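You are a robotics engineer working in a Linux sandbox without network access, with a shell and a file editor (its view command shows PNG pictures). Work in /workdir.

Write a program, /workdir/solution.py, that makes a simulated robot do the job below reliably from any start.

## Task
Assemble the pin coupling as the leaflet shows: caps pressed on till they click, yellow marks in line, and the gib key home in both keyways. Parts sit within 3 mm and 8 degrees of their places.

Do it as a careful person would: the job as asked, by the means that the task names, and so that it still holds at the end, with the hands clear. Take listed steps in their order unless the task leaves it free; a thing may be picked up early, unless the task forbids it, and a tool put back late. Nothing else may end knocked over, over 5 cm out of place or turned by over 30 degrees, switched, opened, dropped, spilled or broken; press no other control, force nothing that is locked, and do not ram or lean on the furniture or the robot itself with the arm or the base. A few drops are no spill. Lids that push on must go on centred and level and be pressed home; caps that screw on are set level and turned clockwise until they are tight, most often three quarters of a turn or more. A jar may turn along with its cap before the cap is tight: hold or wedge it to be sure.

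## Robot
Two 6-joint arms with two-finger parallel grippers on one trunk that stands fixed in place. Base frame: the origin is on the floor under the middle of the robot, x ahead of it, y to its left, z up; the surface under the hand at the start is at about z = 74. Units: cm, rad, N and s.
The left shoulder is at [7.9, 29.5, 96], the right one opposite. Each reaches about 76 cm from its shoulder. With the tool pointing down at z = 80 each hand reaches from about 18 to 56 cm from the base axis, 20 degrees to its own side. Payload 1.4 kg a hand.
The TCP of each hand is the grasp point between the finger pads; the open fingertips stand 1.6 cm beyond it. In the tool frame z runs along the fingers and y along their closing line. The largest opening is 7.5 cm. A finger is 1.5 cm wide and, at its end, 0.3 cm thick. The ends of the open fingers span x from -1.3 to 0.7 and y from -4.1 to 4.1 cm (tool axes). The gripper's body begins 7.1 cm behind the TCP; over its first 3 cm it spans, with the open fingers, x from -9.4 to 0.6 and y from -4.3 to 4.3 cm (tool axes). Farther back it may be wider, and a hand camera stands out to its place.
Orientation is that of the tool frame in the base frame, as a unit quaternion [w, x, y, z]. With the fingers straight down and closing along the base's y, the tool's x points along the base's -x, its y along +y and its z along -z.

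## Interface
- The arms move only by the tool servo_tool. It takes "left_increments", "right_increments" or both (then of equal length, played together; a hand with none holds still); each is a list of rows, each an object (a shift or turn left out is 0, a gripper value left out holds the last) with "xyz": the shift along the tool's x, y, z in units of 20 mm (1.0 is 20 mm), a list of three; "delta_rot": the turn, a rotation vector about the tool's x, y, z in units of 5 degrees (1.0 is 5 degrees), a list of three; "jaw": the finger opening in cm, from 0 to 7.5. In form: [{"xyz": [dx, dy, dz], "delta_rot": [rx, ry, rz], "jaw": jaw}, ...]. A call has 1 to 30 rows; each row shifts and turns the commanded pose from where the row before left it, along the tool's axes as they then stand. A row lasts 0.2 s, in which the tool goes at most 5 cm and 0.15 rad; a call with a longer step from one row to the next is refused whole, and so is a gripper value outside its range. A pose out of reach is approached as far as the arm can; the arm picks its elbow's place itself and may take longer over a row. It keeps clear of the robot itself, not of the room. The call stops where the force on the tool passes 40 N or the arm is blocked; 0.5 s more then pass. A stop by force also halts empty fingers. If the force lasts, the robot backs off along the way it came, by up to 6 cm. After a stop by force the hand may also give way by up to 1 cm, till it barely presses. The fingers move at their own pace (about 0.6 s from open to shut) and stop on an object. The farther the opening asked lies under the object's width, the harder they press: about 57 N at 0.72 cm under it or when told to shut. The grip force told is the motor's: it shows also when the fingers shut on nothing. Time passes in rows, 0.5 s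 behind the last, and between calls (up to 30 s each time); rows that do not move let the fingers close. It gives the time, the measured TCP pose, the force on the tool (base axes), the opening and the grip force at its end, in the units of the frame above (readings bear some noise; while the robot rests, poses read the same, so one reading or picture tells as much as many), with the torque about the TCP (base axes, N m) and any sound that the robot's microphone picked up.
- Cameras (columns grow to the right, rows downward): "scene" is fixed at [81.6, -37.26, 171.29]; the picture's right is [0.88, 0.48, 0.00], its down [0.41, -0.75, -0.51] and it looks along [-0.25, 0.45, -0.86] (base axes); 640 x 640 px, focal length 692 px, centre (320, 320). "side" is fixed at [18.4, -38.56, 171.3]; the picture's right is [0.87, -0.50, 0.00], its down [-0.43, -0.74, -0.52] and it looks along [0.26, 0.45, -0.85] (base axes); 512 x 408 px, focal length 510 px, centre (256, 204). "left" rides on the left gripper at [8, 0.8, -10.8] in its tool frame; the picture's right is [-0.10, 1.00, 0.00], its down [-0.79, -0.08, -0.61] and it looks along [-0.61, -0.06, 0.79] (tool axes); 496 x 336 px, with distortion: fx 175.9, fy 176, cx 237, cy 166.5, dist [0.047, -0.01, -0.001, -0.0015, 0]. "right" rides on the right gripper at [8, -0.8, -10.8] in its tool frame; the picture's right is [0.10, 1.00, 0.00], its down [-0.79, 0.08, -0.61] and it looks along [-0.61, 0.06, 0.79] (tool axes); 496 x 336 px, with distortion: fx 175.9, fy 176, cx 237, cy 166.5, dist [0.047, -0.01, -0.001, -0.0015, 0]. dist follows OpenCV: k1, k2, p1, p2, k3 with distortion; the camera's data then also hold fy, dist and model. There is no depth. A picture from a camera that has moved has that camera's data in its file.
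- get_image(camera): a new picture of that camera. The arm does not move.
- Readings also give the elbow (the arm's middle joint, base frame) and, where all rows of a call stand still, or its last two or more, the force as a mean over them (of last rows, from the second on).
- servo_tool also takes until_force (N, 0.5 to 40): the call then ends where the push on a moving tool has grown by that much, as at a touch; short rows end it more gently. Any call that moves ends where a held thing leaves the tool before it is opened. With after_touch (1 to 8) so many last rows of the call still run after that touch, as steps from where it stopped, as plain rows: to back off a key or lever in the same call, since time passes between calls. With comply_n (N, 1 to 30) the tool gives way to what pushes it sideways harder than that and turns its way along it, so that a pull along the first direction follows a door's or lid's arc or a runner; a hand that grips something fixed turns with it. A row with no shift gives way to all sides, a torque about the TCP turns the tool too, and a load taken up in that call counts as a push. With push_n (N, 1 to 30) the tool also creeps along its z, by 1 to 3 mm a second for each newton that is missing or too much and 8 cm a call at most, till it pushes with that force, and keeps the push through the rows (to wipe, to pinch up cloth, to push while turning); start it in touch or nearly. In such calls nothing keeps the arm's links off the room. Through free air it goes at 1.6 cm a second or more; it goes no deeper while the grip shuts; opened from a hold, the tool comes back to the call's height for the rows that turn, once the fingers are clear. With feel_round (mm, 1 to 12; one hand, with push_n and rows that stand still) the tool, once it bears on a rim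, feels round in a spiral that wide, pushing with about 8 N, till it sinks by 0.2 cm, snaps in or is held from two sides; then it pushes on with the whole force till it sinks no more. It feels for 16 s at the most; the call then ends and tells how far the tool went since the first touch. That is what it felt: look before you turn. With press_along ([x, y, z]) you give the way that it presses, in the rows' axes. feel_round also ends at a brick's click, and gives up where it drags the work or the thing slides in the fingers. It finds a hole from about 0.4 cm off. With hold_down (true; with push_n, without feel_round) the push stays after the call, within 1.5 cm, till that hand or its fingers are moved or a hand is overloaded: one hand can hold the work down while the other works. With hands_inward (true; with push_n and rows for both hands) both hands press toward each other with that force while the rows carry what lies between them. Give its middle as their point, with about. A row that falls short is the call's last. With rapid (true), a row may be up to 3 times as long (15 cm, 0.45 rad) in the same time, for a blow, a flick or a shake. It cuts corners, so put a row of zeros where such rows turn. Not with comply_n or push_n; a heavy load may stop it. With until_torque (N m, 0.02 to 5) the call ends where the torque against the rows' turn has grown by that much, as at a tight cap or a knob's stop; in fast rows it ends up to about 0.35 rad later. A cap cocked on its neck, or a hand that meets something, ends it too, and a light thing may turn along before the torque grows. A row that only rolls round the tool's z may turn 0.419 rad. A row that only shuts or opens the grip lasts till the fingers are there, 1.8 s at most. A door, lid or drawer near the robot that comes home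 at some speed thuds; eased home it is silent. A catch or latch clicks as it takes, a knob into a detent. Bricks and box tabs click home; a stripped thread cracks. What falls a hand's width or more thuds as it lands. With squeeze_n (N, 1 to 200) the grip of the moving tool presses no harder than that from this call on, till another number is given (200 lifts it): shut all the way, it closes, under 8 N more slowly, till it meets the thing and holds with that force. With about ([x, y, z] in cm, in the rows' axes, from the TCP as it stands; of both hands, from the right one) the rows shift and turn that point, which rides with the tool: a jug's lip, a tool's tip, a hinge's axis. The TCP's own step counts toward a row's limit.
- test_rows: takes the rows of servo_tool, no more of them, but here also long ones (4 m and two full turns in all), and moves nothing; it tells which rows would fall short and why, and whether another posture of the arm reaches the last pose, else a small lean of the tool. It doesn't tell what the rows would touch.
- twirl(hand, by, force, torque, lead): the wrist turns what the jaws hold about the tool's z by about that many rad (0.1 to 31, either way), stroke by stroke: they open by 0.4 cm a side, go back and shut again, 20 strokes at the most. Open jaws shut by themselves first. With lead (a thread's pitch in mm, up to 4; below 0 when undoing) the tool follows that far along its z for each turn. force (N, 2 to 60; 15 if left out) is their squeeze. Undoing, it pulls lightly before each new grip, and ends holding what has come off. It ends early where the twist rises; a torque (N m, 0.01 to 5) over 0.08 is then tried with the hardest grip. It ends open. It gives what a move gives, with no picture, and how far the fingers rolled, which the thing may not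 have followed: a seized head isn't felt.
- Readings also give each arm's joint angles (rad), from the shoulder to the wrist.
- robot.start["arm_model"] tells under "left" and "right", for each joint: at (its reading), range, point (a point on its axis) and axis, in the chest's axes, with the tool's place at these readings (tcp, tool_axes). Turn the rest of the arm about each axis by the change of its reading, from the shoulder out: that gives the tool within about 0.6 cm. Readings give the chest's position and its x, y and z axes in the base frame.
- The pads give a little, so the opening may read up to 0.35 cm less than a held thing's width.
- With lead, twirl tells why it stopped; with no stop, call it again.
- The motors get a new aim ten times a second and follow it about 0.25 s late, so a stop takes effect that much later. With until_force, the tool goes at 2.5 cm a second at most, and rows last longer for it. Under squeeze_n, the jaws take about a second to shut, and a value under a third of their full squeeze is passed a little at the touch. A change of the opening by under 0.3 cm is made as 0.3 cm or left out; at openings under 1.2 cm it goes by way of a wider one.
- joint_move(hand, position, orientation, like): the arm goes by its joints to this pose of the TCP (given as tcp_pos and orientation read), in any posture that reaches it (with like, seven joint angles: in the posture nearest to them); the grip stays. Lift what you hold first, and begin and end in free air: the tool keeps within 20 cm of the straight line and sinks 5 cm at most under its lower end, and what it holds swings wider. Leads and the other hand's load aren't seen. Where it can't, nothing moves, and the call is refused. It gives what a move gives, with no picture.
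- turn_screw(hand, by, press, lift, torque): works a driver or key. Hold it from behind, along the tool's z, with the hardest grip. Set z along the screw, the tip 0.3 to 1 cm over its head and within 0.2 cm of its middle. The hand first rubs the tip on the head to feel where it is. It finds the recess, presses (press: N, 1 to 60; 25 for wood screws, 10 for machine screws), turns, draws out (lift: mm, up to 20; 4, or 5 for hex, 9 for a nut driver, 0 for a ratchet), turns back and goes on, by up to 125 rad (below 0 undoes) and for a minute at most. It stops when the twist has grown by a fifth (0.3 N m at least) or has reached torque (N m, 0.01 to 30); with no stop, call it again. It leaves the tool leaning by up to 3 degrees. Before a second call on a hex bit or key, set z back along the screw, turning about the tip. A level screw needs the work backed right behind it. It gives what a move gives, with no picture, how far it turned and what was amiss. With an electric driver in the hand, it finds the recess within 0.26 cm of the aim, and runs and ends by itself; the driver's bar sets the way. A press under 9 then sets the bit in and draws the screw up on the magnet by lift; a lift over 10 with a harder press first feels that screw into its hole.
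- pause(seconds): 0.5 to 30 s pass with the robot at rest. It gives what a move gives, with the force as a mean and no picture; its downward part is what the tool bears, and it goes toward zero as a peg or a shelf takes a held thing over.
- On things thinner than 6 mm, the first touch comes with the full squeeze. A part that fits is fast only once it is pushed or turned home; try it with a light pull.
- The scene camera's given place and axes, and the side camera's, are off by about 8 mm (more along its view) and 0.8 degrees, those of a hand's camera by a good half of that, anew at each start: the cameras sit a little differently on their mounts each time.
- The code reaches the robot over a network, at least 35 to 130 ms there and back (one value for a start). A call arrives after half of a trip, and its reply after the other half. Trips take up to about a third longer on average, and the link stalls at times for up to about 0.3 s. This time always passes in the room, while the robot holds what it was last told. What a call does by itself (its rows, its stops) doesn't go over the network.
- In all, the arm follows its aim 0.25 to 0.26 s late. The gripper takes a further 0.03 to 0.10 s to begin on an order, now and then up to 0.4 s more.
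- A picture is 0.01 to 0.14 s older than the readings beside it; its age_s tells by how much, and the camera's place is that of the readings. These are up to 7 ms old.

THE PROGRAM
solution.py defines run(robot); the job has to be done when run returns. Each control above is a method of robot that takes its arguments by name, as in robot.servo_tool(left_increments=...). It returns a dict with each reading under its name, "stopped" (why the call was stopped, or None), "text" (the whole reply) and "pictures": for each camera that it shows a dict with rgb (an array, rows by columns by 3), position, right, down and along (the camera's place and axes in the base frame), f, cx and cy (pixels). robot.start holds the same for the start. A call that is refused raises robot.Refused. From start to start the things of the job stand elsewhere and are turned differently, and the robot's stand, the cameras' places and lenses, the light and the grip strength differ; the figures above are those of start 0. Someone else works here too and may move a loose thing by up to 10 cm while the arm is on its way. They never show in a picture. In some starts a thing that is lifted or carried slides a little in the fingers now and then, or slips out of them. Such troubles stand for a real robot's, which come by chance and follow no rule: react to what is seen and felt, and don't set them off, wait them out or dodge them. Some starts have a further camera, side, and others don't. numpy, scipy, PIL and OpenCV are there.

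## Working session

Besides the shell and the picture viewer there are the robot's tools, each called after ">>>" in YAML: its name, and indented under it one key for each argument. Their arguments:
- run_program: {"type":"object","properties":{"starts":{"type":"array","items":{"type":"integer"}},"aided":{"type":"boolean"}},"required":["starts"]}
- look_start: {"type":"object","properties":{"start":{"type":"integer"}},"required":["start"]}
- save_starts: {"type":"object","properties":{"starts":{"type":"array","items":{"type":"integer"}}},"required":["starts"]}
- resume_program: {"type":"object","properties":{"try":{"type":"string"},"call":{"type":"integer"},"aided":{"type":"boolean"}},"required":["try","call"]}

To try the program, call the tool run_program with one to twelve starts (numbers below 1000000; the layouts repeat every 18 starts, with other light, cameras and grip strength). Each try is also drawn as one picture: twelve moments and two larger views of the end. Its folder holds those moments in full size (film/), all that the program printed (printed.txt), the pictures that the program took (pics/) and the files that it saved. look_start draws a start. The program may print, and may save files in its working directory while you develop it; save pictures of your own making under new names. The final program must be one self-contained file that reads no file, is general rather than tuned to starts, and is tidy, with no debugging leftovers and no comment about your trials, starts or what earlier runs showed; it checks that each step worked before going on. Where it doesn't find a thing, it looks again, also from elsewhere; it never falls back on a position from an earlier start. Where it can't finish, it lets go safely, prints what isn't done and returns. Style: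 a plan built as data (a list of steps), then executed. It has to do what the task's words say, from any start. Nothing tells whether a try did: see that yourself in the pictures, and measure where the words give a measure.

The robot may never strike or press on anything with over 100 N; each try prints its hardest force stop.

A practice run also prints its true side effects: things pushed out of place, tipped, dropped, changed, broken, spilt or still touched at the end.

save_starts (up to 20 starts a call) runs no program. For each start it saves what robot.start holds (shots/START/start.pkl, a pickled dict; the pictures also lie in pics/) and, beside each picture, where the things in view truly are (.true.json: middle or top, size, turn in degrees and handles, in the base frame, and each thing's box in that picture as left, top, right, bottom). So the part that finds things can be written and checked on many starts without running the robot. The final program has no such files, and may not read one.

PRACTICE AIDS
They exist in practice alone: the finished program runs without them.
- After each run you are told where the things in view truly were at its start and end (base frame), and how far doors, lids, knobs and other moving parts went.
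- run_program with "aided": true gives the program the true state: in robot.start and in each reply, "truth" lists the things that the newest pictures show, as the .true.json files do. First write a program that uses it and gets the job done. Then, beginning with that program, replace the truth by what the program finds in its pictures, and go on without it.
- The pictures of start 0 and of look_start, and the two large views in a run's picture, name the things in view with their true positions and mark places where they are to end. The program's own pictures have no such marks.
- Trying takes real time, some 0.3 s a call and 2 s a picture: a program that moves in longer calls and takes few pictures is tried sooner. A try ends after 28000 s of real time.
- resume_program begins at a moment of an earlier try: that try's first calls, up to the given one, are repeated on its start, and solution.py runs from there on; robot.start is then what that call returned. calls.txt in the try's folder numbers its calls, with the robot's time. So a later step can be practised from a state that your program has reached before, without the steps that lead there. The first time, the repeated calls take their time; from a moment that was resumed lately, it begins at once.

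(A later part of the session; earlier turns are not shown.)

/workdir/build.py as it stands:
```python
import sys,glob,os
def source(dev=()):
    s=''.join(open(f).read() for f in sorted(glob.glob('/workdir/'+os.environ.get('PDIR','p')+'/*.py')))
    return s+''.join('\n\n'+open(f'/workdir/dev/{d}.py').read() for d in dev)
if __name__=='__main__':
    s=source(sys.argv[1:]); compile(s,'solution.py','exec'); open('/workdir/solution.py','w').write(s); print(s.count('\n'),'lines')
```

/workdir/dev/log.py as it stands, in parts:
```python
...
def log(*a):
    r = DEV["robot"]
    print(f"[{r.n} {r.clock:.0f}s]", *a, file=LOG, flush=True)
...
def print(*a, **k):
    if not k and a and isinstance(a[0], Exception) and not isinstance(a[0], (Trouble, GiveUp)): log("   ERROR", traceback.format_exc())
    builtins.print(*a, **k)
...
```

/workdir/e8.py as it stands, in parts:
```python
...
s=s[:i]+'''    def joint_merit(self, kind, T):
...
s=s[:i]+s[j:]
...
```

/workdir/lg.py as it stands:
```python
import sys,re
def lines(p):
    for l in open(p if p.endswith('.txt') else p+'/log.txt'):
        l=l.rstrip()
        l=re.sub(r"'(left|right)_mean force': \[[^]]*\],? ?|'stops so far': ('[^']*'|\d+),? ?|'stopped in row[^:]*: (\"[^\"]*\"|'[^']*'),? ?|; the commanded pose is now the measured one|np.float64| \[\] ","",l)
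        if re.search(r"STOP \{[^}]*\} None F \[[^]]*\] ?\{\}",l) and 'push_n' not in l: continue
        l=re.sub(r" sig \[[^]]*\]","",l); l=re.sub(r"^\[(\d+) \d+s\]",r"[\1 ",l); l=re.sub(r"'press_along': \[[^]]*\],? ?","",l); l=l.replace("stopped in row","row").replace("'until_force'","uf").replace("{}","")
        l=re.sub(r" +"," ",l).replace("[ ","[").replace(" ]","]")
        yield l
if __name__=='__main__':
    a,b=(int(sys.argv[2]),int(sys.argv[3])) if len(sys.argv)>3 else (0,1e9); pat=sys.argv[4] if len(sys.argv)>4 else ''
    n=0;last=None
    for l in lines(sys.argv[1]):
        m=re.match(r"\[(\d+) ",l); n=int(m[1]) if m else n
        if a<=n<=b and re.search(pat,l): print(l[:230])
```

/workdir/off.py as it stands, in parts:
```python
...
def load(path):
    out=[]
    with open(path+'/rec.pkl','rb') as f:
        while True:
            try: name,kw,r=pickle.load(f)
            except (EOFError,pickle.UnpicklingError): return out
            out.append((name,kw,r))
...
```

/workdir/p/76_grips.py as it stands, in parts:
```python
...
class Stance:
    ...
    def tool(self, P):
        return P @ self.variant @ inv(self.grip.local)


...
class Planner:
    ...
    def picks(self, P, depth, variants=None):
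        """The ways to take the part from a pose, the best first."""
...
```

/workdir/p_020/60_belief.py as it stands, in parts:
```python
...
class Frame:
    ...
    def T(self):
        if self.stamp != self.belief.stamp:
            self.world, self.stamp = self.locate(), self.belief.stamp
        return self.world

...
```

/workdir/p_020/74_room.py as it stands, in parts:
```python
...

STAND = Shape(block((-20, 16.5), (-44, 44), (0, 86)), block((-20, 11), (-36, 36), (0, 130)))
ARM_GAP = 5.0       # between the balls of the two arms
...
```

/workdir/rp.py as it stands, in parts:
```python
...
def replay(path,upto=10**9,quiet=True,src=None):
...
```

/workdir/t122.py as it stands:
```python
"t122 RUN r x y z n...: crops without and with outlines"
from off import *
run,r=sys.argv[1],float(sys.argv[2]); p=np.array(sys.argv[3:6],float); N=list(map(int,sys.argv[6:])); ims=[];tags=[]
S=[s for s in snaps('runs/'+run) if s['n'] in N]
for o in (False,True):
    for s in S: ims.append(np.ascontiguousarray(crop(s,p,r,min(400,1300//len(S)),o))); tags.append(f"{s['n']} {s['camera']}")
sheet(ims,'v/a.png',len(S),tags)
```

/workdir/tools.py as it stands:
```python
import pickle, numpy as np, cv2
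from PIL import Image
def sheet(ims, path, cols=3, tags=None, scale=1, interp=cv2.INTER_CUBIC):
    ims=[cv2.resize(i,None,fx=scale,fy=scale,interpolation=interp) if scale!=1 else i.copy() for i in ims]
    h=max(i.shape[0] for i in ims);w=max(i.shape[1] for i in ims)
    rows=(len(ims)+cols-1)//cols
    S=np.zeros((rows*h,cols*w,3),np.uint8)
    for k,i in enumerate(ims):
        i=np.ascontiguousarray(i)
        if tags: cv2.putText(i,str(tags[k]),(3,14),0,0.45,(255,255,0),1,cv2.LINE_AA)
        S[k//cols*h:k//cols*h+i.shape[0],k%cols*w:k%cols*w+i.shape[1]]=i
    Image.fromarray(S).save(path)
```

```bash
cd /workdir && sed -n '/^class Hand/,$p' p/60_belief.py; cat rp.py; cat t121.py
```

```text
class Hand(Frame):
    """The true tool frame of one arm. Its errors: a shift, 6 joint offsets, 4 sags and 6 passing joint errors."""

    def __init__(self, belief, name, reply):
        sizes = np.diag(np.r_[0.25, 0.3, 0.2, OFFSETS, np.radians([0.5] * 4), DRIFT])
        sizes[:3, 3:9] = SHIFT_RATES * OFFSETS
        super().__init__(belief, None, sizes @ sizes.T)
        self.name, self.side = name, SIDES[name]
        self.errors, self.play, self.lag = np.r_[SHIFT, np.zeros(6), SAGS, np.zeros(6)], np.zeros(6), np.zeros(6)
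        self.held, self.hold, self.finger_looks = None, None, 0
        self.read(reply)
        self.idle = self.force     # what the force reads while nothing pushes on the hand
        self.camera = Frame(belief, mount_of(self.side), spread_of(0.3, 0.3, 0.7, 0.45, 0.45, 0.45), self)

    def read(self, reply):
        w, x, y, z = reply[self.name + "_orientation"]
        self.told = pose(reply[self.name + "_tcp_pos"], Rotation.from_quat([x, y, z, w]).as_matrix())
        self.width, self.force = reply[self.name + "_grip_width"], np.array(reply[self.name + "_ft_force"])
        self.correct(0.0)
        self.shares = self.shares_at(self.q)
        self.belief.stamp += 1

    def correct(self, errors):
        self.errors = self.errors + errors
        self.q = angles_of(self.side, shifted(self.told, self.errors[:3]))     # of the motors

    def shares_at(self, q):
        """How each of the arm's errors adds to each joint's angle."""
        tool, places, axes = chain(self.side, q)
        rates = sag_rates(places, axes, tool, self.held.kind.mass if self.held else 0.0)
        return np.c_[np.zeros((6, 3)), np.eye(6), np.eye(6)[:, 1:5] * rates, np.eye(6)]

    @property
    def true_q(self):
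        return self.q + self.shares @ self.errors - self.play

    def locate(self):
        tool, self.places, self.axes = chain(self.side, self.true_q)
        return tool

    def rates(self):
        self.locate()
        J = np.zeros((6, len(self.belief.P)))
        J[:, self.at] = np.r_[np.cross(self.places, self.axes).T, self.axes.T] @ self.shares
        J[:3, self.at[:3]] = np.eye(3)
        return J

    def stir(self, travel, strain=1.0):
        """After a move in which the joints went that far, the passing errors are known less well."""
        keep = 0.97 * math.exp(-norm(travel) / 0.6)
        self.errors[-6:] *= keep
        stretch = STRETCH * np.subtract(*self.bends(self.q)) ** 2
        drift = np.diag(DRIFT ** 2) + np.outer(stretch, stretch)
        self.belief.loosen(self.at[-6:], (1 - keep ** 2) * drift + np.diag(strain * JITTER) ** 2, keep)
        self.belief.stamp += 1

    def reading_for(self, q):
        """Where the motors stand, but for their play, when the joints truly stand at q."""
        return q - self.shares_at(q - self.shares @ self.errors) @ self.errors

    def bends(self, q):
        """The elbow's bend when the motors stand at q: as it is, and as the robot reckons it from the pose that it tells."""
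        (x, y, z), bend = self.errors[:3], q[2] - FOREARM_BEND
        out = UPPER_ARM * math.sin(q[1]) + FOREARM * math.sin(q[1] + bend) - x * math.cos(q[0]) - y * math.sin(q[0])
        return bend, bend_for(out, UPPER_ARM * math.cos(q[1]) + FOREARM * math.cos(q[1] + bend) - z)

    def leeway_at(self, q):
        """How far the joints and their motors are from their limits when the joints truly stand at q.
        The elbow counts by the turn of the hand that it could make up for."""
        motors = q - self.shares @ self.errors
        return min((np.minimum(motors, q + 0.03) - LOW).min(), (HIGH - np.maximum(motors, q - 0.03)).min(), 0.3 * (min(self.bends(motors)) - 0.2))

    @property
    def shape(self):
        return gripper(round(self.width, 2))

    def bears(self):
        """Whether the hand has come to rest on something."""
        return (self.force - self.idle)[2] > 6

    def grips(self, hold):
        return 0.7 * hold.width - 0.2 < self.width < hold.width + 0.3

    def balls(self, q=None):
        """The balls round the arm at true joint angles, and round where its motors then put it."""
        q = self.true_q if q is None else q
        return np.array([arm_balls(self.side, q), arm_balls(self.side, q - self.shares @ self.errors)])

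    def slip(self, shift, angle, along_sight=0.0):
        """The spread of the held part if it slides and turns between the pads, and more so where the hand's camera can't tell."""
        pads = inv(self.held.local) @ pose(carry(self.held.local, self.hold.pinch))
        sight = np.r_[along_sight * unit(carry(inv(self.held.local), self.camera.local[:3, 3]) - self.hold.pinch), 0, 0, 0]
        return spread_in(pads, spread_of(shift, 0.1 * shift, shift, 0.1 * angle, angle, 0.1 * angle)) + np.outer(sight, sight)

    def allow_slip(self, *sizes):
        self.held.loosen(self.slip(*sizes))


def arm_balls(side, q):
    """Balls that take in an arm: x, y, z and radius."""
    tool, places, axes = chain(side, q)
    links = [(places[1], places[2], 4.5), (places[2], places[3], 5.5), (places[3], places[4], 5.0),
             (places[4], carry(tool, (-4.4, 0, -7)), 5.5)]
    balls = [np.r_[a + (b - a) * s, r] for a, b, r in links for s in np.linspace(0, 1, int(norm(b - a) / 4) + 2)]
    hand = [(-1.5, 0, -2, 3.8), (-4.4, 4, -6.5, 4.5), (-4.4, -4, -6.5, 4.5), (3.5, 0, -12, 1.8), (8.4, 0, -11.8, 2.5)]
    balls.append(np.r_[places[4] + WRIST_MOTOR * axes[4], 3.5])
    return np.array(balls + [np.r_[carry(tool, b[:3]), b[3]] for b in hand])


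def arm_shape(side, q):
    """An arm's links, the motor on its wrist and its camera, roughly, in the base frame."""
    tool, places, axes = chain(side, q)
    star = np.vstack([np.eye(3), -np.eye(3), unit(block((-1, 1), (-1, 1), (-1, 1)).corners)])
    links = [(a, b, 5.0) for a, b in zip(places[1:4], places[2:5])] + [(places[4], places[4] + WRIST_MOTOR * axes[4], 4.5)]
    return Shape(*[Hull(np.vstack([a + r * star, b + r * star])) for a, b, r in links],
                 *[Hull(carry(tool, solid.corners)) for solid in HAND_CAMERA])
"replay(path) -> namespace of that run's own program; ns['go']() plays it"
import sys,pickle,io
import numpy as np,cv2
class End(Exception): pass
class Replay:
    class Refused(Exception): pass
    def __init__(s,path,upto=10**9):
        s.f=open(path+'/rec.pkl','rb'); s.n=0; s.clock=0; s.upto=upto; s.start=s.next('start',{}); s.n=0
    def next(s,want,kw):
        try: name,k,r=pickle.load(s.f)
        except (EOFError,pickle.UnpicklingError): raise End()
        s.n+=1
        if s.n>s.upto: raise End()
        if name!=want or (name=='get_image' and k!=kw): print('DIVERGED at',s.n,name,k if name=='get_image' else '',want); raise End()
        if 'refused' in r: raise s.Refused(r['refused'])
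        r=dict(r); s.clock=r.get('clock',s.clock); s.kw=k
        if r.get('pictures'): r['pictures']={c:{**p,'rgb':cv2.imdecode(p['rgb'],cv2.IMREAD_COLOR)} for c,p in r['pictures'].items()}
        s.last=r
        return r
    def __getattr__(s,name): return lambda **kw: s.next(name,kw)
def replay(path,upto=10**9,quiet=True,src=None):
    ns={'OFFLINE':True,'__name__':'sol'}
    import types; m=types.ModuleType('sol'); m.__dict__.update(ns); sys.modules['sol']=m; ns=m.__dict__
    exec(compile(src or open(path+'/solution.py').read(),path+'/solution.py','exec'),ns)
    if quiet: ns['LOG']=io.StringIO(); ns['print']=lambda *a,**k:None
    rob=ns['ROBOT']=Replay(path,upto)
    def go():
        try: ns['run'](rob)
        except End: pass
    ns['go']=go
    return ns
def snapshots(path,upto=10**9):
    "what each look had: picture, camera pose, things, hands"
    ns=replay(path,upto); out=[]; look=ns['Scene'].look; rob=ns['ROBOT']
    def hook(S,camera,*wanted,**k):
        before={id(t):t.T.copy() for t in S.things}
        v=look(S,camera,*wanted,**k); p=dict(rob.last['pictures'][camera]); p['rgb']=cv2.imencode('.png',p['rgb'])[1]
        out.append(dict(n=rob.n,camera=camera,picture=p,T=v.frame.T.copy(),colour=v.table_colour,truth=rob.last.get('truth'),
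            things=[dict(kind=t.kind.name,T=t.T.copy(),before=before.get(id(t)),state=t.state,wanted=t in wanted,id=id(t),doubt=t.doubt(v.frame),fit=(v.seen[t].seen,v.seen[t].rate,v.seen[t].surprise) if t in v.seen else None) for t in S.things],
            hands={n:dict(T=h.T.copy(),q=h.q.copy(),true_q=h.true_q.copy(),width=h.width,play=h.play.copy(),errors=h.errors.copy(),held=h.held and id(h.held),force=h.force) for n,h in S.hands.items()}))
        return v
    ns['Scene'].look=hook; ns['go']()
    pickle.dump(out,open(path+'/snap.pkl','wb'))
if __name__=='__main__':
    for p in sys.argv[1:]: snapshots(p); print(p,'ok')
"t121 RUN a b: the servo calls with readings"
from off import *
run,a,b=sys.argv[1],int(sys.argv[2]),int(sys.argv[3])
for n,(name,kw,r) in enumerate(load('runs/'+run)):
    if a<=n<=b and name!='get_image':
        h='left' if 'left_increments' in kw else 'right'; rows=kw.get(h+'_increments',[])
        print(n,name,h,len(rows),{k:v for k,v in kw.items() if 'incr' not in k},'sum',np.sum([x.get('xyz',[0,0,0]) for x in rows],0)*2 if rows else '','tcp',np.array(r[h+'_tcp_pos']),'F',r[h+'_ft_force'],'w',r[h+'_grip_width'],'ff',r[h+'_finger_force'],(r['stopped'] or '')[:50])
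```

```bash
cd /workdir && grep -l "robot's body" runs/*/log.txt | head -30; cat > t130.py <<'EOF'
"poses at which the arm was kept off the robot's body"
from off import *
import glob,subprocess,rp
from scipy.spatial.transform import Rotation
ns={}; exec(source([]),ns)
runs=subprocess.run("grep -l \"robot's body\" runs/*/log.txt",shell=True,capture_output=True,text=True).stdout.split()
for f in runs:
    run=f.rsplit('/',1)[0]
    try: recs=load(run)
    except Exception as e: print(run,'no rec'); continue
    for n,(name,kw,r) in enumerate(recs):
        if name=='servo_tool' and "robot's body" in r.get('text',''):
            h='left' if 'left_increments' in kw else 'right'; side=ns['SIDES'][h]
            w,x,y,z=r[h+'_orientation']; T=ns['pose'](r[h+'_tcp_pos'],Rotation.from_quat([x,y,z,w]).as_matrix())
            q=ns['angles_of'](side,T); tool,pl,ax=ns['chain'](side,q)
            line=[l for l in r['text'].split('\n') if "robot's body" in l][0]
            print(run[5:],n,h,len(kw[h+'_increments']),'tcp',T[:3,3].round(1),'cam',ns['carry'](T,(8.4,0,-11.8)).round(1),'body',ns['carry'](T,(-4.4,0,-8)).round(1),'motor',(pl[4]+7*ax[4]).round(1),'wrist',pl[4].round(1),'q5 %.2f'%q[5],line[-75:])
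EOF
timeout 550 python3 -W ignore t130.py | cut -c1-260 | head -70
```

```text
runs/016_start113/log.txt
runs/016_start116/log.txt
runs/017_start131/log.txt
runs/020_start149/log.txt
016_start113 430 right 15 tcp [20.8 -2.  81.1] cam [ 20.5 -13.8  89.6] body [20.6 -0.4 90. ] motor [ 23.6   2.7 100.3] wrist [20.4 -3.2 98.2] q5 0.47  (row 14: the arm would meet the robot's body; short by 1.4 cm and 0.0 rad)
016_start113 431 right 8 tcp [20.8 -2.2 79.8] cam [ 20.6 -13.9  88.4] body [20.8 -0.5 88.8] motor [23.9  2.7 99. ] wrist [20.6 -3.2 97. ] q5 0.47 8 (row 8: the arm would meet the robot's body; short by 0.8 cm and 0.0 rad)
016_start113 433 right 2 tcp [20.8 -2.2 79.8] cam [ 20.6 -13.9  88.4] body [20.7 -0.5 88.8] motor [23.8  2.7 99. ] wrist [20.6 -3.2 97. ] q5 0.47 1 (row 1: the arm would meet the robot's body; short by 0.8 cm and 0.0 rad)
016_start113 435 right 8 tcp [20.8 -2.2 79.8] cam [ 20.6 -13.9  88.4] body [20.7 -0.5 88.8] motor [23.8  2.6 99. ] wrist [20.6 -3.2 97. ] q5 0.47 1 (row 1: the arm would meet the robot's body; short by 0.3 cm and 0.0 rad)
016_start113 437 right 4 tcp [20.8 -2.2 79.7] cam [ 20.6 -13.9  88.3] body [20.7 -0.5 88.7] motor [23.8  2.7 98.8] wrist [20.6 -3.2 96.9] q5 0.47 1 (row 1: the arm would meet the robot's body; short by 0.8 cm and 0.0 rad)
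016_start113 439 right 3 tcp [20.8 -2.2 79.7] cam [ 20.6 -13.9  88.3] body [20.7 -0.5 88.7] motor [23.8  2.7 98.8] wrist [20.6 -3.2 96.9] q5 0.47 1 (row 1: the arm would meet the robot's body; short by 0.9 cm and 0.0 rad)
016_start113 441 right 3 tcp [20.8 -2.2 79.7] cam [ 20.6 -13.9  88.3] body [20.7 -0.5 88.6] motor [23.8  2.7 98.8] wrist [20.6 -3.2 96.8] q5 0.47 1 (row 1: the arm would meet the robot's body; short by 0.8 cm and 0.0 rad)
016_start113 443 right 3 tcp [20.8 -2.2 79.7] cam [ 20.6 -13.9  88.2] body [20.7 -0.5 88.6] motor [23.8  2.7 98.8] wrist [20.6 -3.2 96.8] q5 0.47 1 (row 1: the arm would meet the robot's body; short by 0.9 cm and 0.0 rad)
016_start113 445 right 5 tcp [20.8 -2.2 79.7] cam [ 20.6 -13.9  88.3] body [20.7 -0.5 88.7] motor [23.8  2.7 98.8] wrist [20.6 -3.2 96.9] q5 0.47 1 (row 1: the arm would meet the robot's body; short by 0.6 cm and 0.0 rad)
016_start113 446 right 5 tcp [20.8 -2.2 79.7] cam [ 20.6 -13.9  88.3] body [20.7 -0.5 88.7] motor [23.8  2.7 98.8] wrist [20.6 -3.2 96.9] q5 0.47 1 (row 1: the arm would meet the robot's body; short by 0.6 cm and 0.0 rad)
016_start113 447 right 5 tcp [20.8 -2.2 79.7] cam [ 20.6 -13.8  88.3] body [20.7 -0.5 88.7] motor [23.8  2.7 98.8] wrist [20.6 -3.2 96.9] q5 0.47 1 (row 1: the arm would meet the robot's body; short by 0.5 cm and 0.0 rad)
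016_start116 653 right 12 tcp [ 22.6 -23.8  81.4] cam [ 22.2 -35.3  90.2] body [ 22.5 -21.9  90.3] motor [ 28.9 -22.2  99.4] wrist [ 22.3 -24.5  98.6] q5 1.21  (row 11: the arm would meet the robot's body; short by 2.1 cm and 0.0 rad)
017_start131 340 right 1 tcp [21.  -2.4 78.6] cam [ 20.7 -14.   87.1] body [20.8 -0.7 87.5] motor [23.9  2.5 97.7] wrist [20.7 -3.4 95.7] q5 0.48 1 (row 1: the arm would meet the robot's body; short by 0.7 cm and 0.0 rad)
017_start131 344 right 1 tcp [20.9 -2.1 76.6] cam [ 20.7 -13.8  85.2] body [20.8 -0.5 85.6] motor [23.8  2.7 95.8] wrist [20.6 -3.2 93.8] q5 0.48 1 (row 1: the arm would meet the robot's body; short by 0.7 cm and 0.0 rad)
017_start131 346 right 1 tcp [20.9 -2.1 76.6] cam [ 20.7 -13.8  85.2] body [20.8 -0.5 85.6] motor [23.8  2.7 95.8] wrist [20.6 -3.2 93.8] q5 0.48 1 (row 1: the arm would meet the robot's body; short by 0.7 cm and 0.0 rad)
017_start131 348 right 1 tcp [20.9 -2.1 76.6] cam [ 20.7 -13.8  85.2] body [20.8 -0.5 85.6] motor [23.8  2.7 95.8] wrist [20.6 -3.2 93.8] q5 0.48 1 (row 1: the arm would meet the robot's body; short by 0.5 cm and 0.0 rad)
017_start131 350 right 1 tcp [20.9 -2.1 76.6] cam [ 20.7 -13.8  85.1] body [20.8 -0.5 85.6] motor [23.8  2.7 95.8] wrist [20.6 -3.2 93.7] q5 0.48 1 (row 1: the arm would meet the robot's body; short by 0.4 cm and 0.0 rad)
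020_start149 343 right 15 tcp [20.8 -1.8 80.5] cam [ 20.7 -13.4  89.1] body [20.8 -0.1 89.5] motor [23.9  3.1 99.7] wrist [20.7 -2.8 97.7] q5 0.47  (row 14: the arm would meet the robot's body; short by 0.8 cm and 0.0 rad)
020_start149 346 right 1 tcp [20.8 -2.5 78.6] cam [ 20.6 -14.1  87.2] body [20.7 -0.8 87.5] motor [23.8  2.4 97.7] wrist [20.5 -3.5 95.7] q5 0.48 1 (row 1: the arm would meet the robot's body; short by 0.8 cm and 0.0 rad)
020_start149 348 right 7 tcp [20.8 -2.3 77.7] cam [ 20.6 -14.   86.2] body [20.6 -0.7 86.7] motor [23.6  2.5 97. ] wrist [20.4 -3.4 94.9] q5 0.48 5 (row 5: the arm would meet the robot's body; short by 0.4 cm and 0.0 rad)
020_start149 350 right 2 tcp [20.8 -2.3 77.7] cam [ 20.6 -14.   86.2] body [20.6 -0.7 86.7] motor [23.6  2.5 97. ] wrist [20.4 -3.4 94.9] q5 0.48 1 (row 1: the arm would meet the robot's body; short by 0.8 cm and 0.0 rad)
020_start149 352 right 2 tcp [20.8 -2.3 77.7] cam [ 20.6 -14.   86.2] body [20.6 -0.7 86.7] motor [23.6  2.5 97. ] wrist [20.4 -3.4 94.9] q5 0.48 1 (row 1: the arm would meet the robot's body; short by 0.6 cm and 0.0 rad)
020_start149 354 right 2 tcp [20.8 -2.3 77.7] cam [ 20.6 -14.   86.2] body [20.6 -0.7 86.7] motor [23.6  2.4 97. ] wrist [20.4 -3.4 94.9] q5 0.48 1 (row 1: the arm would meet the robot's body; short by 0.6 cm and 0.0 rad)
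020_start149 356 right 2 tcp [20.8 -2.3 77.7] cam [ 20.6 -14.   86.3] body [20.6 -0.7 86.7] motor [23.6  2.5 96.9] wrist [20.4 -3.4 94.9] q5 0.48 1 (row 1: the arm would meet the robot's body; short by 0.6 cm and 0.0 rad)
020_start149 408 right 5 tcp [20.8 -2.  78.3] cam [ 20.6 -13.6  86.9] body [20.7 -0.3 87.2] motor [23.9  3.  97.4] wrist [20.7 -2.9 95.5] q5 0.47 2 (row 2: the arm would meet the robot's body; short by 0.4 cm and 0.0 rad)
020_start149 410 right 3 tcp [20.8 -2.  78.3] cam [ 20.6 -13.6  86.9] body [20.7 -0.3 87.2] motor [23.9  3.  97.4] wrist [20.7 -3.  95.5] q5 0.47 1 (row 1: the arm would meet the robot's body; short by 0.7 cm and 0.0 rad)
020_start149 412 right 2 tcp [20.8 -2.  78.3] cam [ 20.6 -13.6  86.9] body [20.7 -0.3 87.2] motor [23.9  3.  97.4] wrist [20.7 -3.  95.5] q5 0.47 1 (row 1: the arm would meet the robot's body; short by 0.8 cm and 0.0 rad)
020_start149 414 right 2 tcp [20.8 -2.  78.3] cam [ 20.6 -13.7  86.9] body [20.7 -0.3 87.2] motor [23.9  3.  97.4] wrist [20.7 -3.  95.4] q5 0.47 1 (row 1: the arm would meet the robot's body; short by 0.7 cm and 0.0 rad)
020_start149 416 right 2 tcp [20.8 -2.  78.3] cam [ 20.6 -13.7  86.9] body [20.7 -0.3 87.2] motor [23.9  3.  97.4] wrist [20.7 -3.  95.4] q5 0.47 (row 1: the arm would meet the robot's body; short by 0.7 cm and 0.017 rad)
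020_start149 420 right 21 tcp [21.  -2.  83.1] cam [ 20.6 -13.6  91.7] body [21.  -0.3 92.1] motor [ 24.1   2.9 102.2] wrist [ 20.8  -3.  100.3] q5 0.45 ked (arm near the robot's body); the commanded pose is now the measured one
020_start149 430 right 1 tcp [ 21.5 -42.4  78.2] cam [ 21.1 -31.1  87.3] body [ 20.9 -44.4  87.1] motor [ 25.7 -46.5  96.9] wrist [ 20.5 -42.1  95.4] q5 -0.88 1 (row 1: the arm would meet the robot's body; short by 0.5 cm and 0.0 rad)
020_start149 467 right 26 tcp [20.9 -1.5 80.4] cam [ 20.6 -13.3  88.9] body [20.8  0.1 89.4] motor [23.7  3.2 99.7] wrist [20.6 -2.7 97.6] q5 0.46  (row 25: the arm would meet the robot's body; short by 0.7 cm and 0.0 rad)
020_start149 471 right 1 tcp [20.9 -2.3 78.6] cam [ 20.8 -14.   87.1] body [20.8 -0.7 87.6] motor [23.9  2.4 97.8] wrist [20.7 -3.4 95.8] q5 0.48 1 (row 1: the arm would meet the robot's body; short by 0.7 cm and 0.0 rad)
020_start149 473 right 6 tcp [20.9 -2.2 78.6] cam [ 20.8 -13.9  87.1] body [20.8 -0.6 87.6] motor [23.9  2.6 97.8] wrist [20.7 -3.3 95.8] q5 0.48 1 (row 1: the arm would meet the robot's body; short by 0.3 cm and 0.0 rad)
020_start149 475 right 3 tcp [20.9 -2.2 78.6] cam [ 20.8 -13.9  87.1] body [20.8 -0.6 87.6] motor [23.9  2.6 97.8] wrist [20.7 -3.3 95.8] q5 0.48 1 (row 1: the arm would meet the robot's body; short by 0.8 cm and 0.0 rad)
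020_start149 477 right 2 tcp [20.9 -2.2 78.6] cam [ 20.8 -13.9  87.1] body [20.8 -0.6 87.6] motor [23.9  2.6 97.8] wrist [20.7 -3.3 95.8] q5 0.48 1 (row 1: the arm would meet the robot's body; short by 1.0 cm and 0.0 rad)
020_start149 479 right 2 tcp [20.9 -2.2 78.6] cam [ 20.8 -13.9  87.2] body [20.8 -0.6 87.6] motor [23.9  2.6 97.8] wrist [20.7 -3.3 95.8] q5 0.48 1 (row 1: the arm would meet the robot's body; short by 0.9 cm and 0.0 rad)
020_start149 481 right 2 tcp [20.9 -2.2 78.6] cam [ 20.8 -13.9  87.2] body [20.8 -0.6 87.6] motor [23.9  2.6 97.8] wrist [20.7 -3.3 95.8] q5 0.48 1 (row 1: the arm would meet the robot's body; short by 0.9 cm and 0.0 rad)
020_start149 491 left 23 tcp [20.9 -5.8 81.2] cam [20.7  7.3 87.3] body [20.7 -5.7 90.3] motor [ 23.1  -7.1 101.1] wrist [20.5 -1.4 97.8] q5 -0.39  (row 22: the arm would meet the robot's body; short by 1.0 cm and 0.0 rad)
020_start149 492 left 3 tcp [20.9 -5.8 81.2] cam [20.7  7.3 87.3] body [20.7 -5.7 90.4] motor [ 23.1  -7.1 101.1] wrist [20.5 -1.5 97.9] q5 -0.39 1 (row 1: the arm would meet the robot's body; short by 0.6 cm and 0.0 rad)
020_start149 493 left 3 tcp [20.9 -5.8 81.2] cam [20.7  7.3 87.3] body [20.7 -5.7 90.3] motor [ 23.   -7.1 101.1] wrist [20.5 -1.5 97.8] q5 -0.39 (row 1: the arm would meet the robot's body; short by 0.7 cm and 0.017 rad)
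020_start149 494 right 10 tcp [ 32.5 -32.5  98.8] cam [ 21.7 -31.7 108.4] body [ 34.9 -33.  107.6] motor [ 39.7 -33.8 117.6] wrist [ 33.  -33.1 116. ] q5 0.00 ked (arm near the robot's body); the commanded pose is now the measured one
020_start149 497 left 18 tcp [20.7 -5.2 82.5] cam [20.5  8.  88.5] body [20.5 -5.  91.6] motor [ 23.   -6.3 102.4] wrist [20.4 -0.7 99.1] q5 -0.38  (row 17: the arm would meet the robot's body; short by 2.1 cm and 0.0 rad)
```

```bash
cd /workdir && cat > t131.py <<'EOF'
"least x of the hands' points (told poses) by height"
from off import *
import glob
from scipy.spatial.transform import Rotation
ns={}; exec(source([]),ns)
best={}
for run in sorted(glob.glob('runs/020_*'))+['runs/017_start131','runs/016_start113','runs/016_start116']:
    for n,(name,kw,r) in enumerate(load(run)):
        if name=='servo_tool' and 'text' in r:
            h='left' if 'left_increments' in kw else 'right'
            w,x,y,z=r[h+'_orientation']; T=ns['pose'](r[h+'_tcp_pos'],Rotation.from_quat([x,y,z,w]).as_matrix())
            p=ns['carry'](T,ns['hand_points'](r[h+'_grip_width'])); p=p[(p[:,0]<19)&(abs(p[:,1])<46)]
            for zb in set((p[:,2]//2*2).astype(int)):
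                q=p[p[:,2]//2*2==zb]; m=q[q[:,0].argmin()]; key=("robot's body" in r['text'],zb)
                if m[0]<best.get(key,(99,))[0]: best[key]=(round(m[0],1),round(m[1],1),run[5:],n)
for k in sorted(best): print(k,best[k])
print(ns['SHIFT'])
EOF
timeout 550 python3 -W ignore t131.py | cut -c1-260 | head -70
```

```text
(False, np.int64(74)) (np.float64(16.8), np.float64(-8.0), '016_start113', 129)
(False, np.int64(76)) (np.float64(16.8), np.float64(-8.2), '016_start113', 129)
(False, np.int64(78)) (np.float64(16.7), np.float64(-8.3), '016_start113', 123)
(False, np.int64(80)) (np.float64(16.7), np.float64(-8.5), '016_start113', 123)
(False, np.int64(82)) (np.float64(16.3), np.float64(-4.7), '020_start149', 344)
(False, np.int64(84)) (np.float64(16.3), np.float64(-2.9), '020_start149', 344)
(False, np.int64(86)) (np.float64(11.8), np.float64(25.4), '017_start131', 135)
(False, np.int64(88)) (np.float64(11.3), np.float64(25.9), '017_start131', 135)
(False, np.int64(90)) (np.float64(11.0), np.float64(26.1), '017_start131', 127)
(False, np.int64(92)) (np.float64(11.4), np.float64(25.7), '017_start131', 127)
(False, np.int64(94)) (np.float64(12.0), np.float64(2.8), '020_start152', 267)
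(False, np.int64(96)) (np.float64(12.1), np.float64(3.0), '020_start152', 267)
(False, np.int64(98)) (np.float64(13.2), np.float64(17.9), '020_start158', 12)
(False, np.int64(100)) (np.float64(14.2), np.float64(-21.1), '020_start149', 143)
(False, np.int64(102)) (np.float64(12.9), np.float64(6.8), '020_start159', 794)
(False, np.int64(104)) (np.float64(12.1), np.float64(-2.5), '020_start152', 805)
(False, np.int64(106)) (np.float64(12.7), np.float64(-2.3), '020_start152', 805)
(False, np.int64(108)) (np.float64(9.4), np.float64(-42.4), '020_start149', 496)
(False, np.int64(110)) (np.float64(9.0), np.float64(-41.8), '020_start149', 496)
(False, np.int64(112)) (np.float64(15.8), np.float64(38.9), '020_start153', 738)
(False, np.int64(114)) (np.float64(17.3), np.float64(0.1), '020_start152', 805)
(False, np.int64(116)) (np.float64(15.7), np.float64(0.1), '020_start152', 805)
(False, np.int64(118)) (np.float64(16.7), np.float64(0.3), '020_start152', 805)
(True, np.int64(74)) (np.float64(18.7), np.float64(-2.2), '017_start131', 350)
(True, np.int64(76)) (np.float64(18.1), np.float64(-3.2), '017_start131', 344)
(True, np.int64(78)) (np.float64(17.2), np.float64(-3.9), '017_start131', 350)
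(True, np.int64(80)) (np.float64(16.7), np.float64(-4.4), '017_start131', 350)
(True, np.int64(82)) (np.float64(16.4), np.float64(-4.1), '020_start149', 356)
(True, np.int64(84)) (np.float64(15.5), np.float64(-3.5), '020_start149', 420)
(True, np.int64(86)) (np.float64(14.8), np.float64(-3.9), '020_start149', 420)
(True, np.int64(88)) (np.float64(14.8), np.float64(-4.6), '020_start149', 420)
(True, np.int64(90)) (np.float64(14.8), np.float64(-3.0), '020_start149', 420)
(True, np.int64(92)) (np.float64(15.0), np.float64(3.2), '020_start149', 420)
(True, np.int64(94)) (np.float64(16.2), np.float64(-7.4), '020_start149', 497)
(True, np.int64(96)) (np.float64(16.2), np.float64(-8.0), '020_start149', 497)
(True, np.int64(98)) (np.float64(16.4), np.float64(-40.9), '020_start149', 430)
(True, np.int64(100)) (np.float64(16.3), np.float64(-44.5), '020_start149', 430)
(True, np.int64(102)) (np.float64(16.5), np.float64(-2.6), '020_start149', 492)
(True, np.int64(104)) (np.float64(16.5), np.float64(-0.8), '020_start149', 497)
(0, 0, 0.3)
```

```bash
cd /workdir && sed -i 's/STAND = Shape(block((-20, 16.5), (-44, 44), (0, 86))/STAND = Shape(block((-20, 17.8), (-44, 44), (0, 87))/' p/74_room.py && cat > t132.py <<'EOF'
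"t132 RUN STATE: the best picks of all loose things"
import sys,rp,io,pickle,traceback,time
from off import np,source
run,state=sys.argv[1],sys.argv[2]
ns=rp.replay('runs/'+run,10**9,quiet=False,src=source(['rec','log']))
ns['DEV']['robot']=ns['ROBOT']
worker,done=ns['load_state'](open('runs/'+run+'/'+state,'rb')); sc=worker.scene
for t in sc.things:
    if t.kind.holds and t.state=='loose' and t.T[0,3]<float(sys.argv[3]):
        p=ns['Planner'](sc,t).picks(t.T,t.depth)
        print(t.kind.name,t.T[:3,3].round(1),len(p),[(s.hand.name,ns['_st'](s.tool(t.T)),round(float(s.cost),1)) for s in p[:3]])
print([p[:2].tolist() for p in ns['Planner'](sc,t).free_spots])
EOF
ls runs/020_start149/*.pkl | head -5; timeout 550 python3 -W ignore t132.py 020_start149 $(cd runs/020_start149; ls state_*centr*) 32 | cut -c1-260 | head -70; timeout 550 python3 -W ignore t132.py 020_start154 $(cd runs/020_start154; ls state_*centr*) 36 | cut -c1-260 | head -70
```

```text
runs/020_start149/meta.pkl
runs/020_start149/rec.pkl
runs/020_start149/state_129_pin3.pkl
runs/020_start149/state_158_pin4.pkl
runs/020_start149/state_189_washer1.pkl
centring piece [29.1  5.6 74. ] 44 [('left', 'tilt 15 head -60', 0.2), ('left', 'tilt 25 head -60', 0.3), ('right', 'tilt 15 head 60', 0.3)]
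buffer [ 29.5 -11.4  74. ] 19 [('right', 'tilt 15 head 60', 0.3), ('right', 'tilt 25 head 60', 0.4), ('right', 'tilt 5 head 45', 0.4)]
buffer [21.9 -3.6 74. ] 6 [('right', 'tilt -15 head 45', 1.1), ('left', 'tilt -15 head 0', 1.2), ('right', 'tilt -25 head 0', 1.7)]
pin [22.  20.8 74. ] 29 [('left', 'tilt -5 head -30', 0.5), ('left', 'tilt -15 head -30', 0.9), ('right', 'tilt 40 head 135', 1.3)]
buffer [ 21.7 -41.9  74. ] 3 [('right', 'tilt -15 head -30', 1.0), ('right', 'tilt -25 head -30', 1.6), ('right', 'tilt -32 head 15', 2.1)]
[[28.0, 0.0], [24.0, 8.0], [40.0, 4.0], [24.0, -10.0], [24.0, -18.0], [48.0, 4.0], [52.0, -6.0], [42.0, -22.0], [48.0, -16.0], [24.0, -26.0], [54.0, 8.0], [28.0, -32.0]]
cap [ 34.2 -23.1  74. ] 15 [('right', 'tilt 15 head 15', 0.7), ('right', 'tilt 5 head 15', 0.8), ('right', 'tilt 25 head 15', 0.8)]
pin [31.  21.9 74. ] 42 [('left', 'tilt 15 head -45', 0.2), ('left', 'tilt 5 head -15', 0.3), ('left', 'tilt 25 head -45', 0.4)]
pin [35.7  7.8 74. ] 54 [('left', 'tilt 15 head -30', 0.3), ('left', 'tilt 25 head -30', 0.3), ('left', 'tilt 5 head -30', 0.4)]
[[34.0, 4.0], [36.0, -6.0], [38.0, 10.0], [36.0, -14.0], [32.0, 14.0], [44.0, -12.0], [44.0, 14.0], [52.0, -12.0], [36.0, -28.0], [52.0, 14.0], [44.0, -28.0], [52.0, 22.0]]
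```

```bash
cd /workdir && python3 -W ignore lg.py runs/020_start150 690 800 | grep -v ' obs off' | cut -c1-420 | head -50
```

```text
[690 judge 1.73 [1.76, 1.61] at [0.19 0.72 0.34] lean 0
[690 STEP shaft
[692 confirm [51.61 45.3 74.06] rate/sur (0.54, 12.8)
[692 KEYWAY 10.0 base -89.9
[692 PICK shaft [51.61 45.3 74.06] left tilt 40 head 55 open 3.4 cost 0.8
[694 confirm [51.58 45.24 74.07] rate/sur (0.67, 0.1)
[696 confirm [51.57 45.23 74.09] rate/sur (0.65, 0.6)
[701 picked w 1.9 grip err mm/deg [0.88 -0.88 -0.6 -0.03 -0.03 0.79]
[703 PUT shaft [55.94 -0.64 80.77] (2.8,) upper half
[706 watch from [0.15 -27.32 6.26] left tilt 39 head -45
[718 STOP {uf: 8.0} row 15 (left hand): force F [-6.9 4.2 -1.2]
[720 insert -> True {'feel': False}
[724 judge 1.54 [1.53, 1.55] at [0.15 -0.13 0.34] lean 0
[726 forget shaft [55.93 -0.64 80.8]
[726 TROUBLE the shaft isn't where it was
[736 FOUND ('gib key', array([94.81, -24.67, 74.3]), 'axis', array([0.96, -0.27, -0.]), 1.28, [None, None, None])
[736 SEARCHED [('lower ', [56, -1], 1.8), ('leafle', [76, 2], 1.7), ('washer', [52, 18], 2.0), ('pin ra', [43, 26], 1.9), ('key ra', [62, 32], 1.9), ('gib ke', [63, 26], 1.2), ('shaft', [56, -1], 1.4), ('gib ke', [93, -25], 1.3)]
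[738 confirm [55.9 -0.67 80.81] rate/sur (0.61, 0.1)
[741 confirm [55.91 -0.65 80.8] rate/sur (0.57, 0.4)
[743 confirm [55.85 -0.63 80.81] rate/sur (0.47, 0.7)
[745 forget shaft [55.85 -0.63 80.81]
[745 TROUBLE the shaft isn't where it was
[755 SEARCHED [('lower ', [56, -1], 1.8), ('leafle', [76, 2], 1.7), ('washer', [52, 18], 2.0), ('pin ra', [43, 26], 2.0), ('key ra', [62, 32], 1.9), ('gib ke', [63, 26], 1.2), ('gib ke', [93, -25], 1.1), ('shaft', [56, -1], 1.3)]
[757 confirm [55.92 -0.65 80.81] rate/sur (0.6, 0.2)
[760 confirm [55.93 -0.63 80.8] rate/sur (0.58, 0.2)
[762 confirm [55.95 -0.59 80.8] rate/sur (0.46, 0.1)
[764 confirm [56. -0.67 80.8] rate/sur (0.36, 0.1)
[767 confirm [55.95 -0.59 80.79] rate/sur (0.64, 0.7)
[767 KEYWAY -94.0 base -89.8
[767 STEP gib key
[767 PICK gib key [63.07 25.73 74.5] left tilt 36 head 55 open 3.56 cost 3.1
[769 confirm [63.15 25.83 74.48] rate/sur (0.74, 0.9)
[771 confirm [63.19 25.86 74.47] rate/sur (0.69, 0.8)
[776 picked w 0.49 grip err mm/deg [-0. 2.28 0.62 0.43 0. -0.]
[778 PUT gib key [42.84 19.29 74.63] (1.4,) pin rack
[780 watch from [9.25 -31.44 9.41] left tilt 33 head 30
[792 STOP {uf: 8.0} row 10 (left hand): force F [-0.3 0.1 1.8]
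[794 insert -> True {'feel': False}
[799 judge 1.87 [1.91, 1.77] at [0.07 2.52 0.56] lean 19
[799 PICK gib key [42.65 19.19 74.68] right tilt 39 head 30 open 2.0 cost 1.3
```

```bash
cd /workdir && python3 -W ignore t122.py 020_start150 6 55.93 -0.64 84 726 738 743 745 764 2>&1 | tail -5
```

```text
(no output)
```

View /workdir/v/a.png

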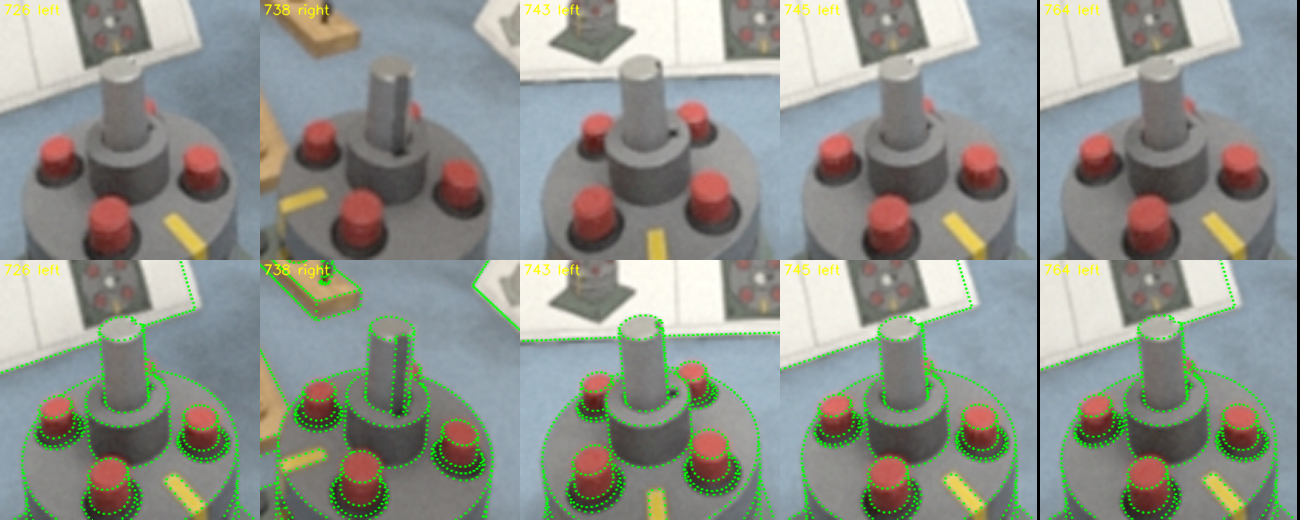

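```bash
cd /workdir && python3 -W ignore lg.py runs/019_start136 855 900 | grep -v ' obs off' | cut -c1-220 | head -20; echo; python3 -W ignore lg.py runs/019_start137 885 970 | grep -v ' obs off' | cut -c1-220 | head -30; echo;  python3 -W ignore lg.py runs/020_start151 120 170 | cut -c1-330 | head -30
```

```text
[866 STOP {uf: 8.0} row 9 (right hand): force F [-1.8 -1.2 4.8]
[868 insert -> True {'feel': False}
[872 judge 1.69 [1.73, 1.56] at [-0.6 -0.63 0.89] lean 0
[872 STEP shaft
[874 forget shaft [53.64 31.96 73.91]
[874 TROUBLE the shaft isn't where it was
[882 FOUND ('shaft', array([53.42, 31.7 , 77.11]), 'axis', array([0., -0., 1.]), 1.26, [0.44, None, 0.34])
[882 SEARCHED [('lower ', [51, -2], 1.8), ('leafle', [73, 7], 1.7), ('washer', [46, 29], 2.0), ('pin ra', [38, 25], 2.0), ('key ra', [63, 23], 1.9), ('gib ke', [66, 17], 1.6), ('shaft', [53, 32], 1.3)]
[888 forget shaft [53.42 31.7 74.01]
[888 INSPECTED ('shaft', array([53.42, 31.64, 77.1]), 'axis', array([-0., -0., 1.]), 1.48, [0.55, 0.68, 0.37])
[890 confirm [53.39 31.64 73.99] rate/sur (0.36, 2.6)
[890 KEYWAY -166.0 base -90.5
[890 PICK shaft [53.39 31.64 73.99] left tilt 25 head -106 open 3.4 cost 2.0
[892 confirm [53.39 31.61 73.98] rate/sur (0.68, 0.2)
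[894 confirm [53.4 31.61 73.99] rate/sur (0.69, 0.2)
[899 picked w 1.92 grip err mm/deg [-0.14 0.08 0.54 -0.12 -0.21 -1.75]

[891 judge 1.71 [1.73, 1.64] at [-0.09 0.08 1.42] lean 0
[891 STEP shaft
[894 confirm [57.32 -3.33 73.99] rate/sur (0.76, 6.5)
[897 confirm [57.3 -3.44 74.] rate/sur (0.46, 0.3)
[899 confirm [57.26 -3.38 73.97] rate/sur (0.57, 0.5)
[899 KEYWAY 78.0 base -89.8
[899 PICK shaft [57.26 -3.38 73.97] right tilt 33 head 48 open 3.4 cost 0.9
[901 confirm [57.26 -3.4 74.03] rate/sur (0.43, 0.9)
[903 confirm [57.25 -3.46 74.03] rate/sur (0.43, 3.9)
[908 picked w 1.92 grip err mm/deg [-0.15 -0.27 0.92 -0.26 0.15 -0.24]
[910 PUT shaft [36. -18. 74.] () None
[913 STOP {uf: 8.0} row 15 (right hand): force F [2. 1.1 3.4]
[914 insert -> True {'feel': False}
[917 judge 0.93 [0.93] at [0.52 1.02 0.48] lean 0
[919 judge 1.45 [1.45] at [0.3 0.67 0.8] lean 0
[921 confirm [36.05 -17.97 74.09] rate/sur (0.46, 0.1)
[923 forget shaft [36.03 -17.98 74.09]
[923 TROUBLE the shaft isn't where it was
[934 FOUND ('shaft', array([36.03, -17.97, 77.12]), 'axis', array([0., 0., 1.]), 1.18, [0.74, 0.52, None])
[934 SEARCHED [('lower ', [46, -6], 1.6), ('leafle', [68, -2], 1.7), ('pin ra', [33, 21], 1.9), ('washer', [47, 17], 1.9), ('key ra', [58, 14], 1.9), ('gib ke', [59, 7], 1.6), ('shaft', [36, -18], 1.2)]
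[940 forget shaft [36.02 -17.97 74.02]
[940 INSPECTED ('shaft', array([35.99, -17.96, 77.11]), 'axis', array([0., 0., 1.]), 1.45, [0.25, 0.62, 0.59])
[942 confirm [35.99 -17.94 74.02] rate/sur (0.47, 0.3)
[942 KEYWAY 2.0 base -89.9
[942 PICK shaft [35.99 -17.94 74.02] right tilt 25 head 62 open 3.4 cost 0.3
[944 forget shaft [35.99 -17.94 74.02]
[944 TROUBLE the shaft isn't where it was
[955 FOUND ('shaft', array([36.01, -17.97, 77.12]), 'axis', array([0., -0., 1.]), 1.36, [0.74, 0.52, None])
[955 SEARCHED [('lower ', [46, -6], 1.6), ('leafle', [68, -2], 1.7), ('pin ra', [33, 21], 1.9), ('washer', [47, 17], 1.9), ('key ra', [58, 14], 1.9), ('gib ke', [59, 7], 1.6), ('shaft', [36, -18], 1.3)]
[961 forget shaft [36.01 -17.97 74.02]

[121 confirm [55.84 28.02 73.98] rate/sur (0.55, 0.3)
[126 picked w 0.86 grip err mm/deg [-2.64 0. -0.65 0. 0.04 0.11]
[128 PUT pin [48.64 -8.49 77.86] (1.3,) lower half
[131 watch from [-16.19 -28.91 10.4] left tilt 33 head -45
[133 obs off [1.71 -1.1 35.63] lean 0.7 low:0.76/1 pin:0.50/5 | low:0.81/1 pin:0.34/1
[136 obs off [0.46 0.05 19.26] lean 0.7 low:0.74/1 pin:0.42/1 | low:0.79/2 pin:0.42/1
[137 STOP {uf: 8.0} row 10 (left hand): force F [3.1 -1.9 3.2]
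[139 obs off [0.43 0.01 0.55] lean 0.9 low:0.72/1 pin:0.29/1 | low:0.76/7
[139 insert -> True {'feel': False}
[143 obs off [0.15 -0.02 0.61] lean 0.6 low:0.75/1 pin:0.40/1 | low:0.79/3 pin:0.38/0
[143 judge 1.29 [1.36, 1.08] at [0.12 0.09 0.61] lean 1
[143 STEP pin 4
[143 PICK pin [33.02 26.15 74.01] right tilt 40 head 60 open 2.4 cost 1.1
[144 TROUBLE no way for the right hand
[144 PICK pin [33.02 26.15 74.01] left tilt 33 head 30 open 2.4 cost 0.6
[146 confirm [32.97 26.15 74.02] rate/sur (0.57, 0.2)
[148 confirm [32.97 26.15 74.02] rate/sur (0.65, 0.0)
[153 picked w 0.86 grip err mm/deg [0.09 -0. -0.01 -0. 0.08 -0.59]
[155 PUT pin [48.64 -13.3 77.87] (1.3,) lower half
[157 watch from [-22.89 -23.61 10.5] left tilt 32 head -44
[159 obs off [-0.67 3.19 36.03] lean 0.4 low:0.74/1 pin:0.51/1 | low:0.76/2 pin:0.32/5
[162 obs off [2.13 0.08 19.51] lean 0.3 low:0.74/2 pin:0.35/0 | low:0.74/3 pin:0.46/2
[165 obs off [0.49 1.73 15.22] lean 0.3 low:0.74/3 pin:0.30/1 | low:0.75/2 pin:0.44/0
[168 obs off [-1.93 1.21 13.94] lean 0.9 low:0.74/2 pin:0.32/0 | low:0.74/1 pin:0.37/0
[169 STOP {uf: 8.0} row 6 (left hand): force F [-2.1 1.6 2.5]
```

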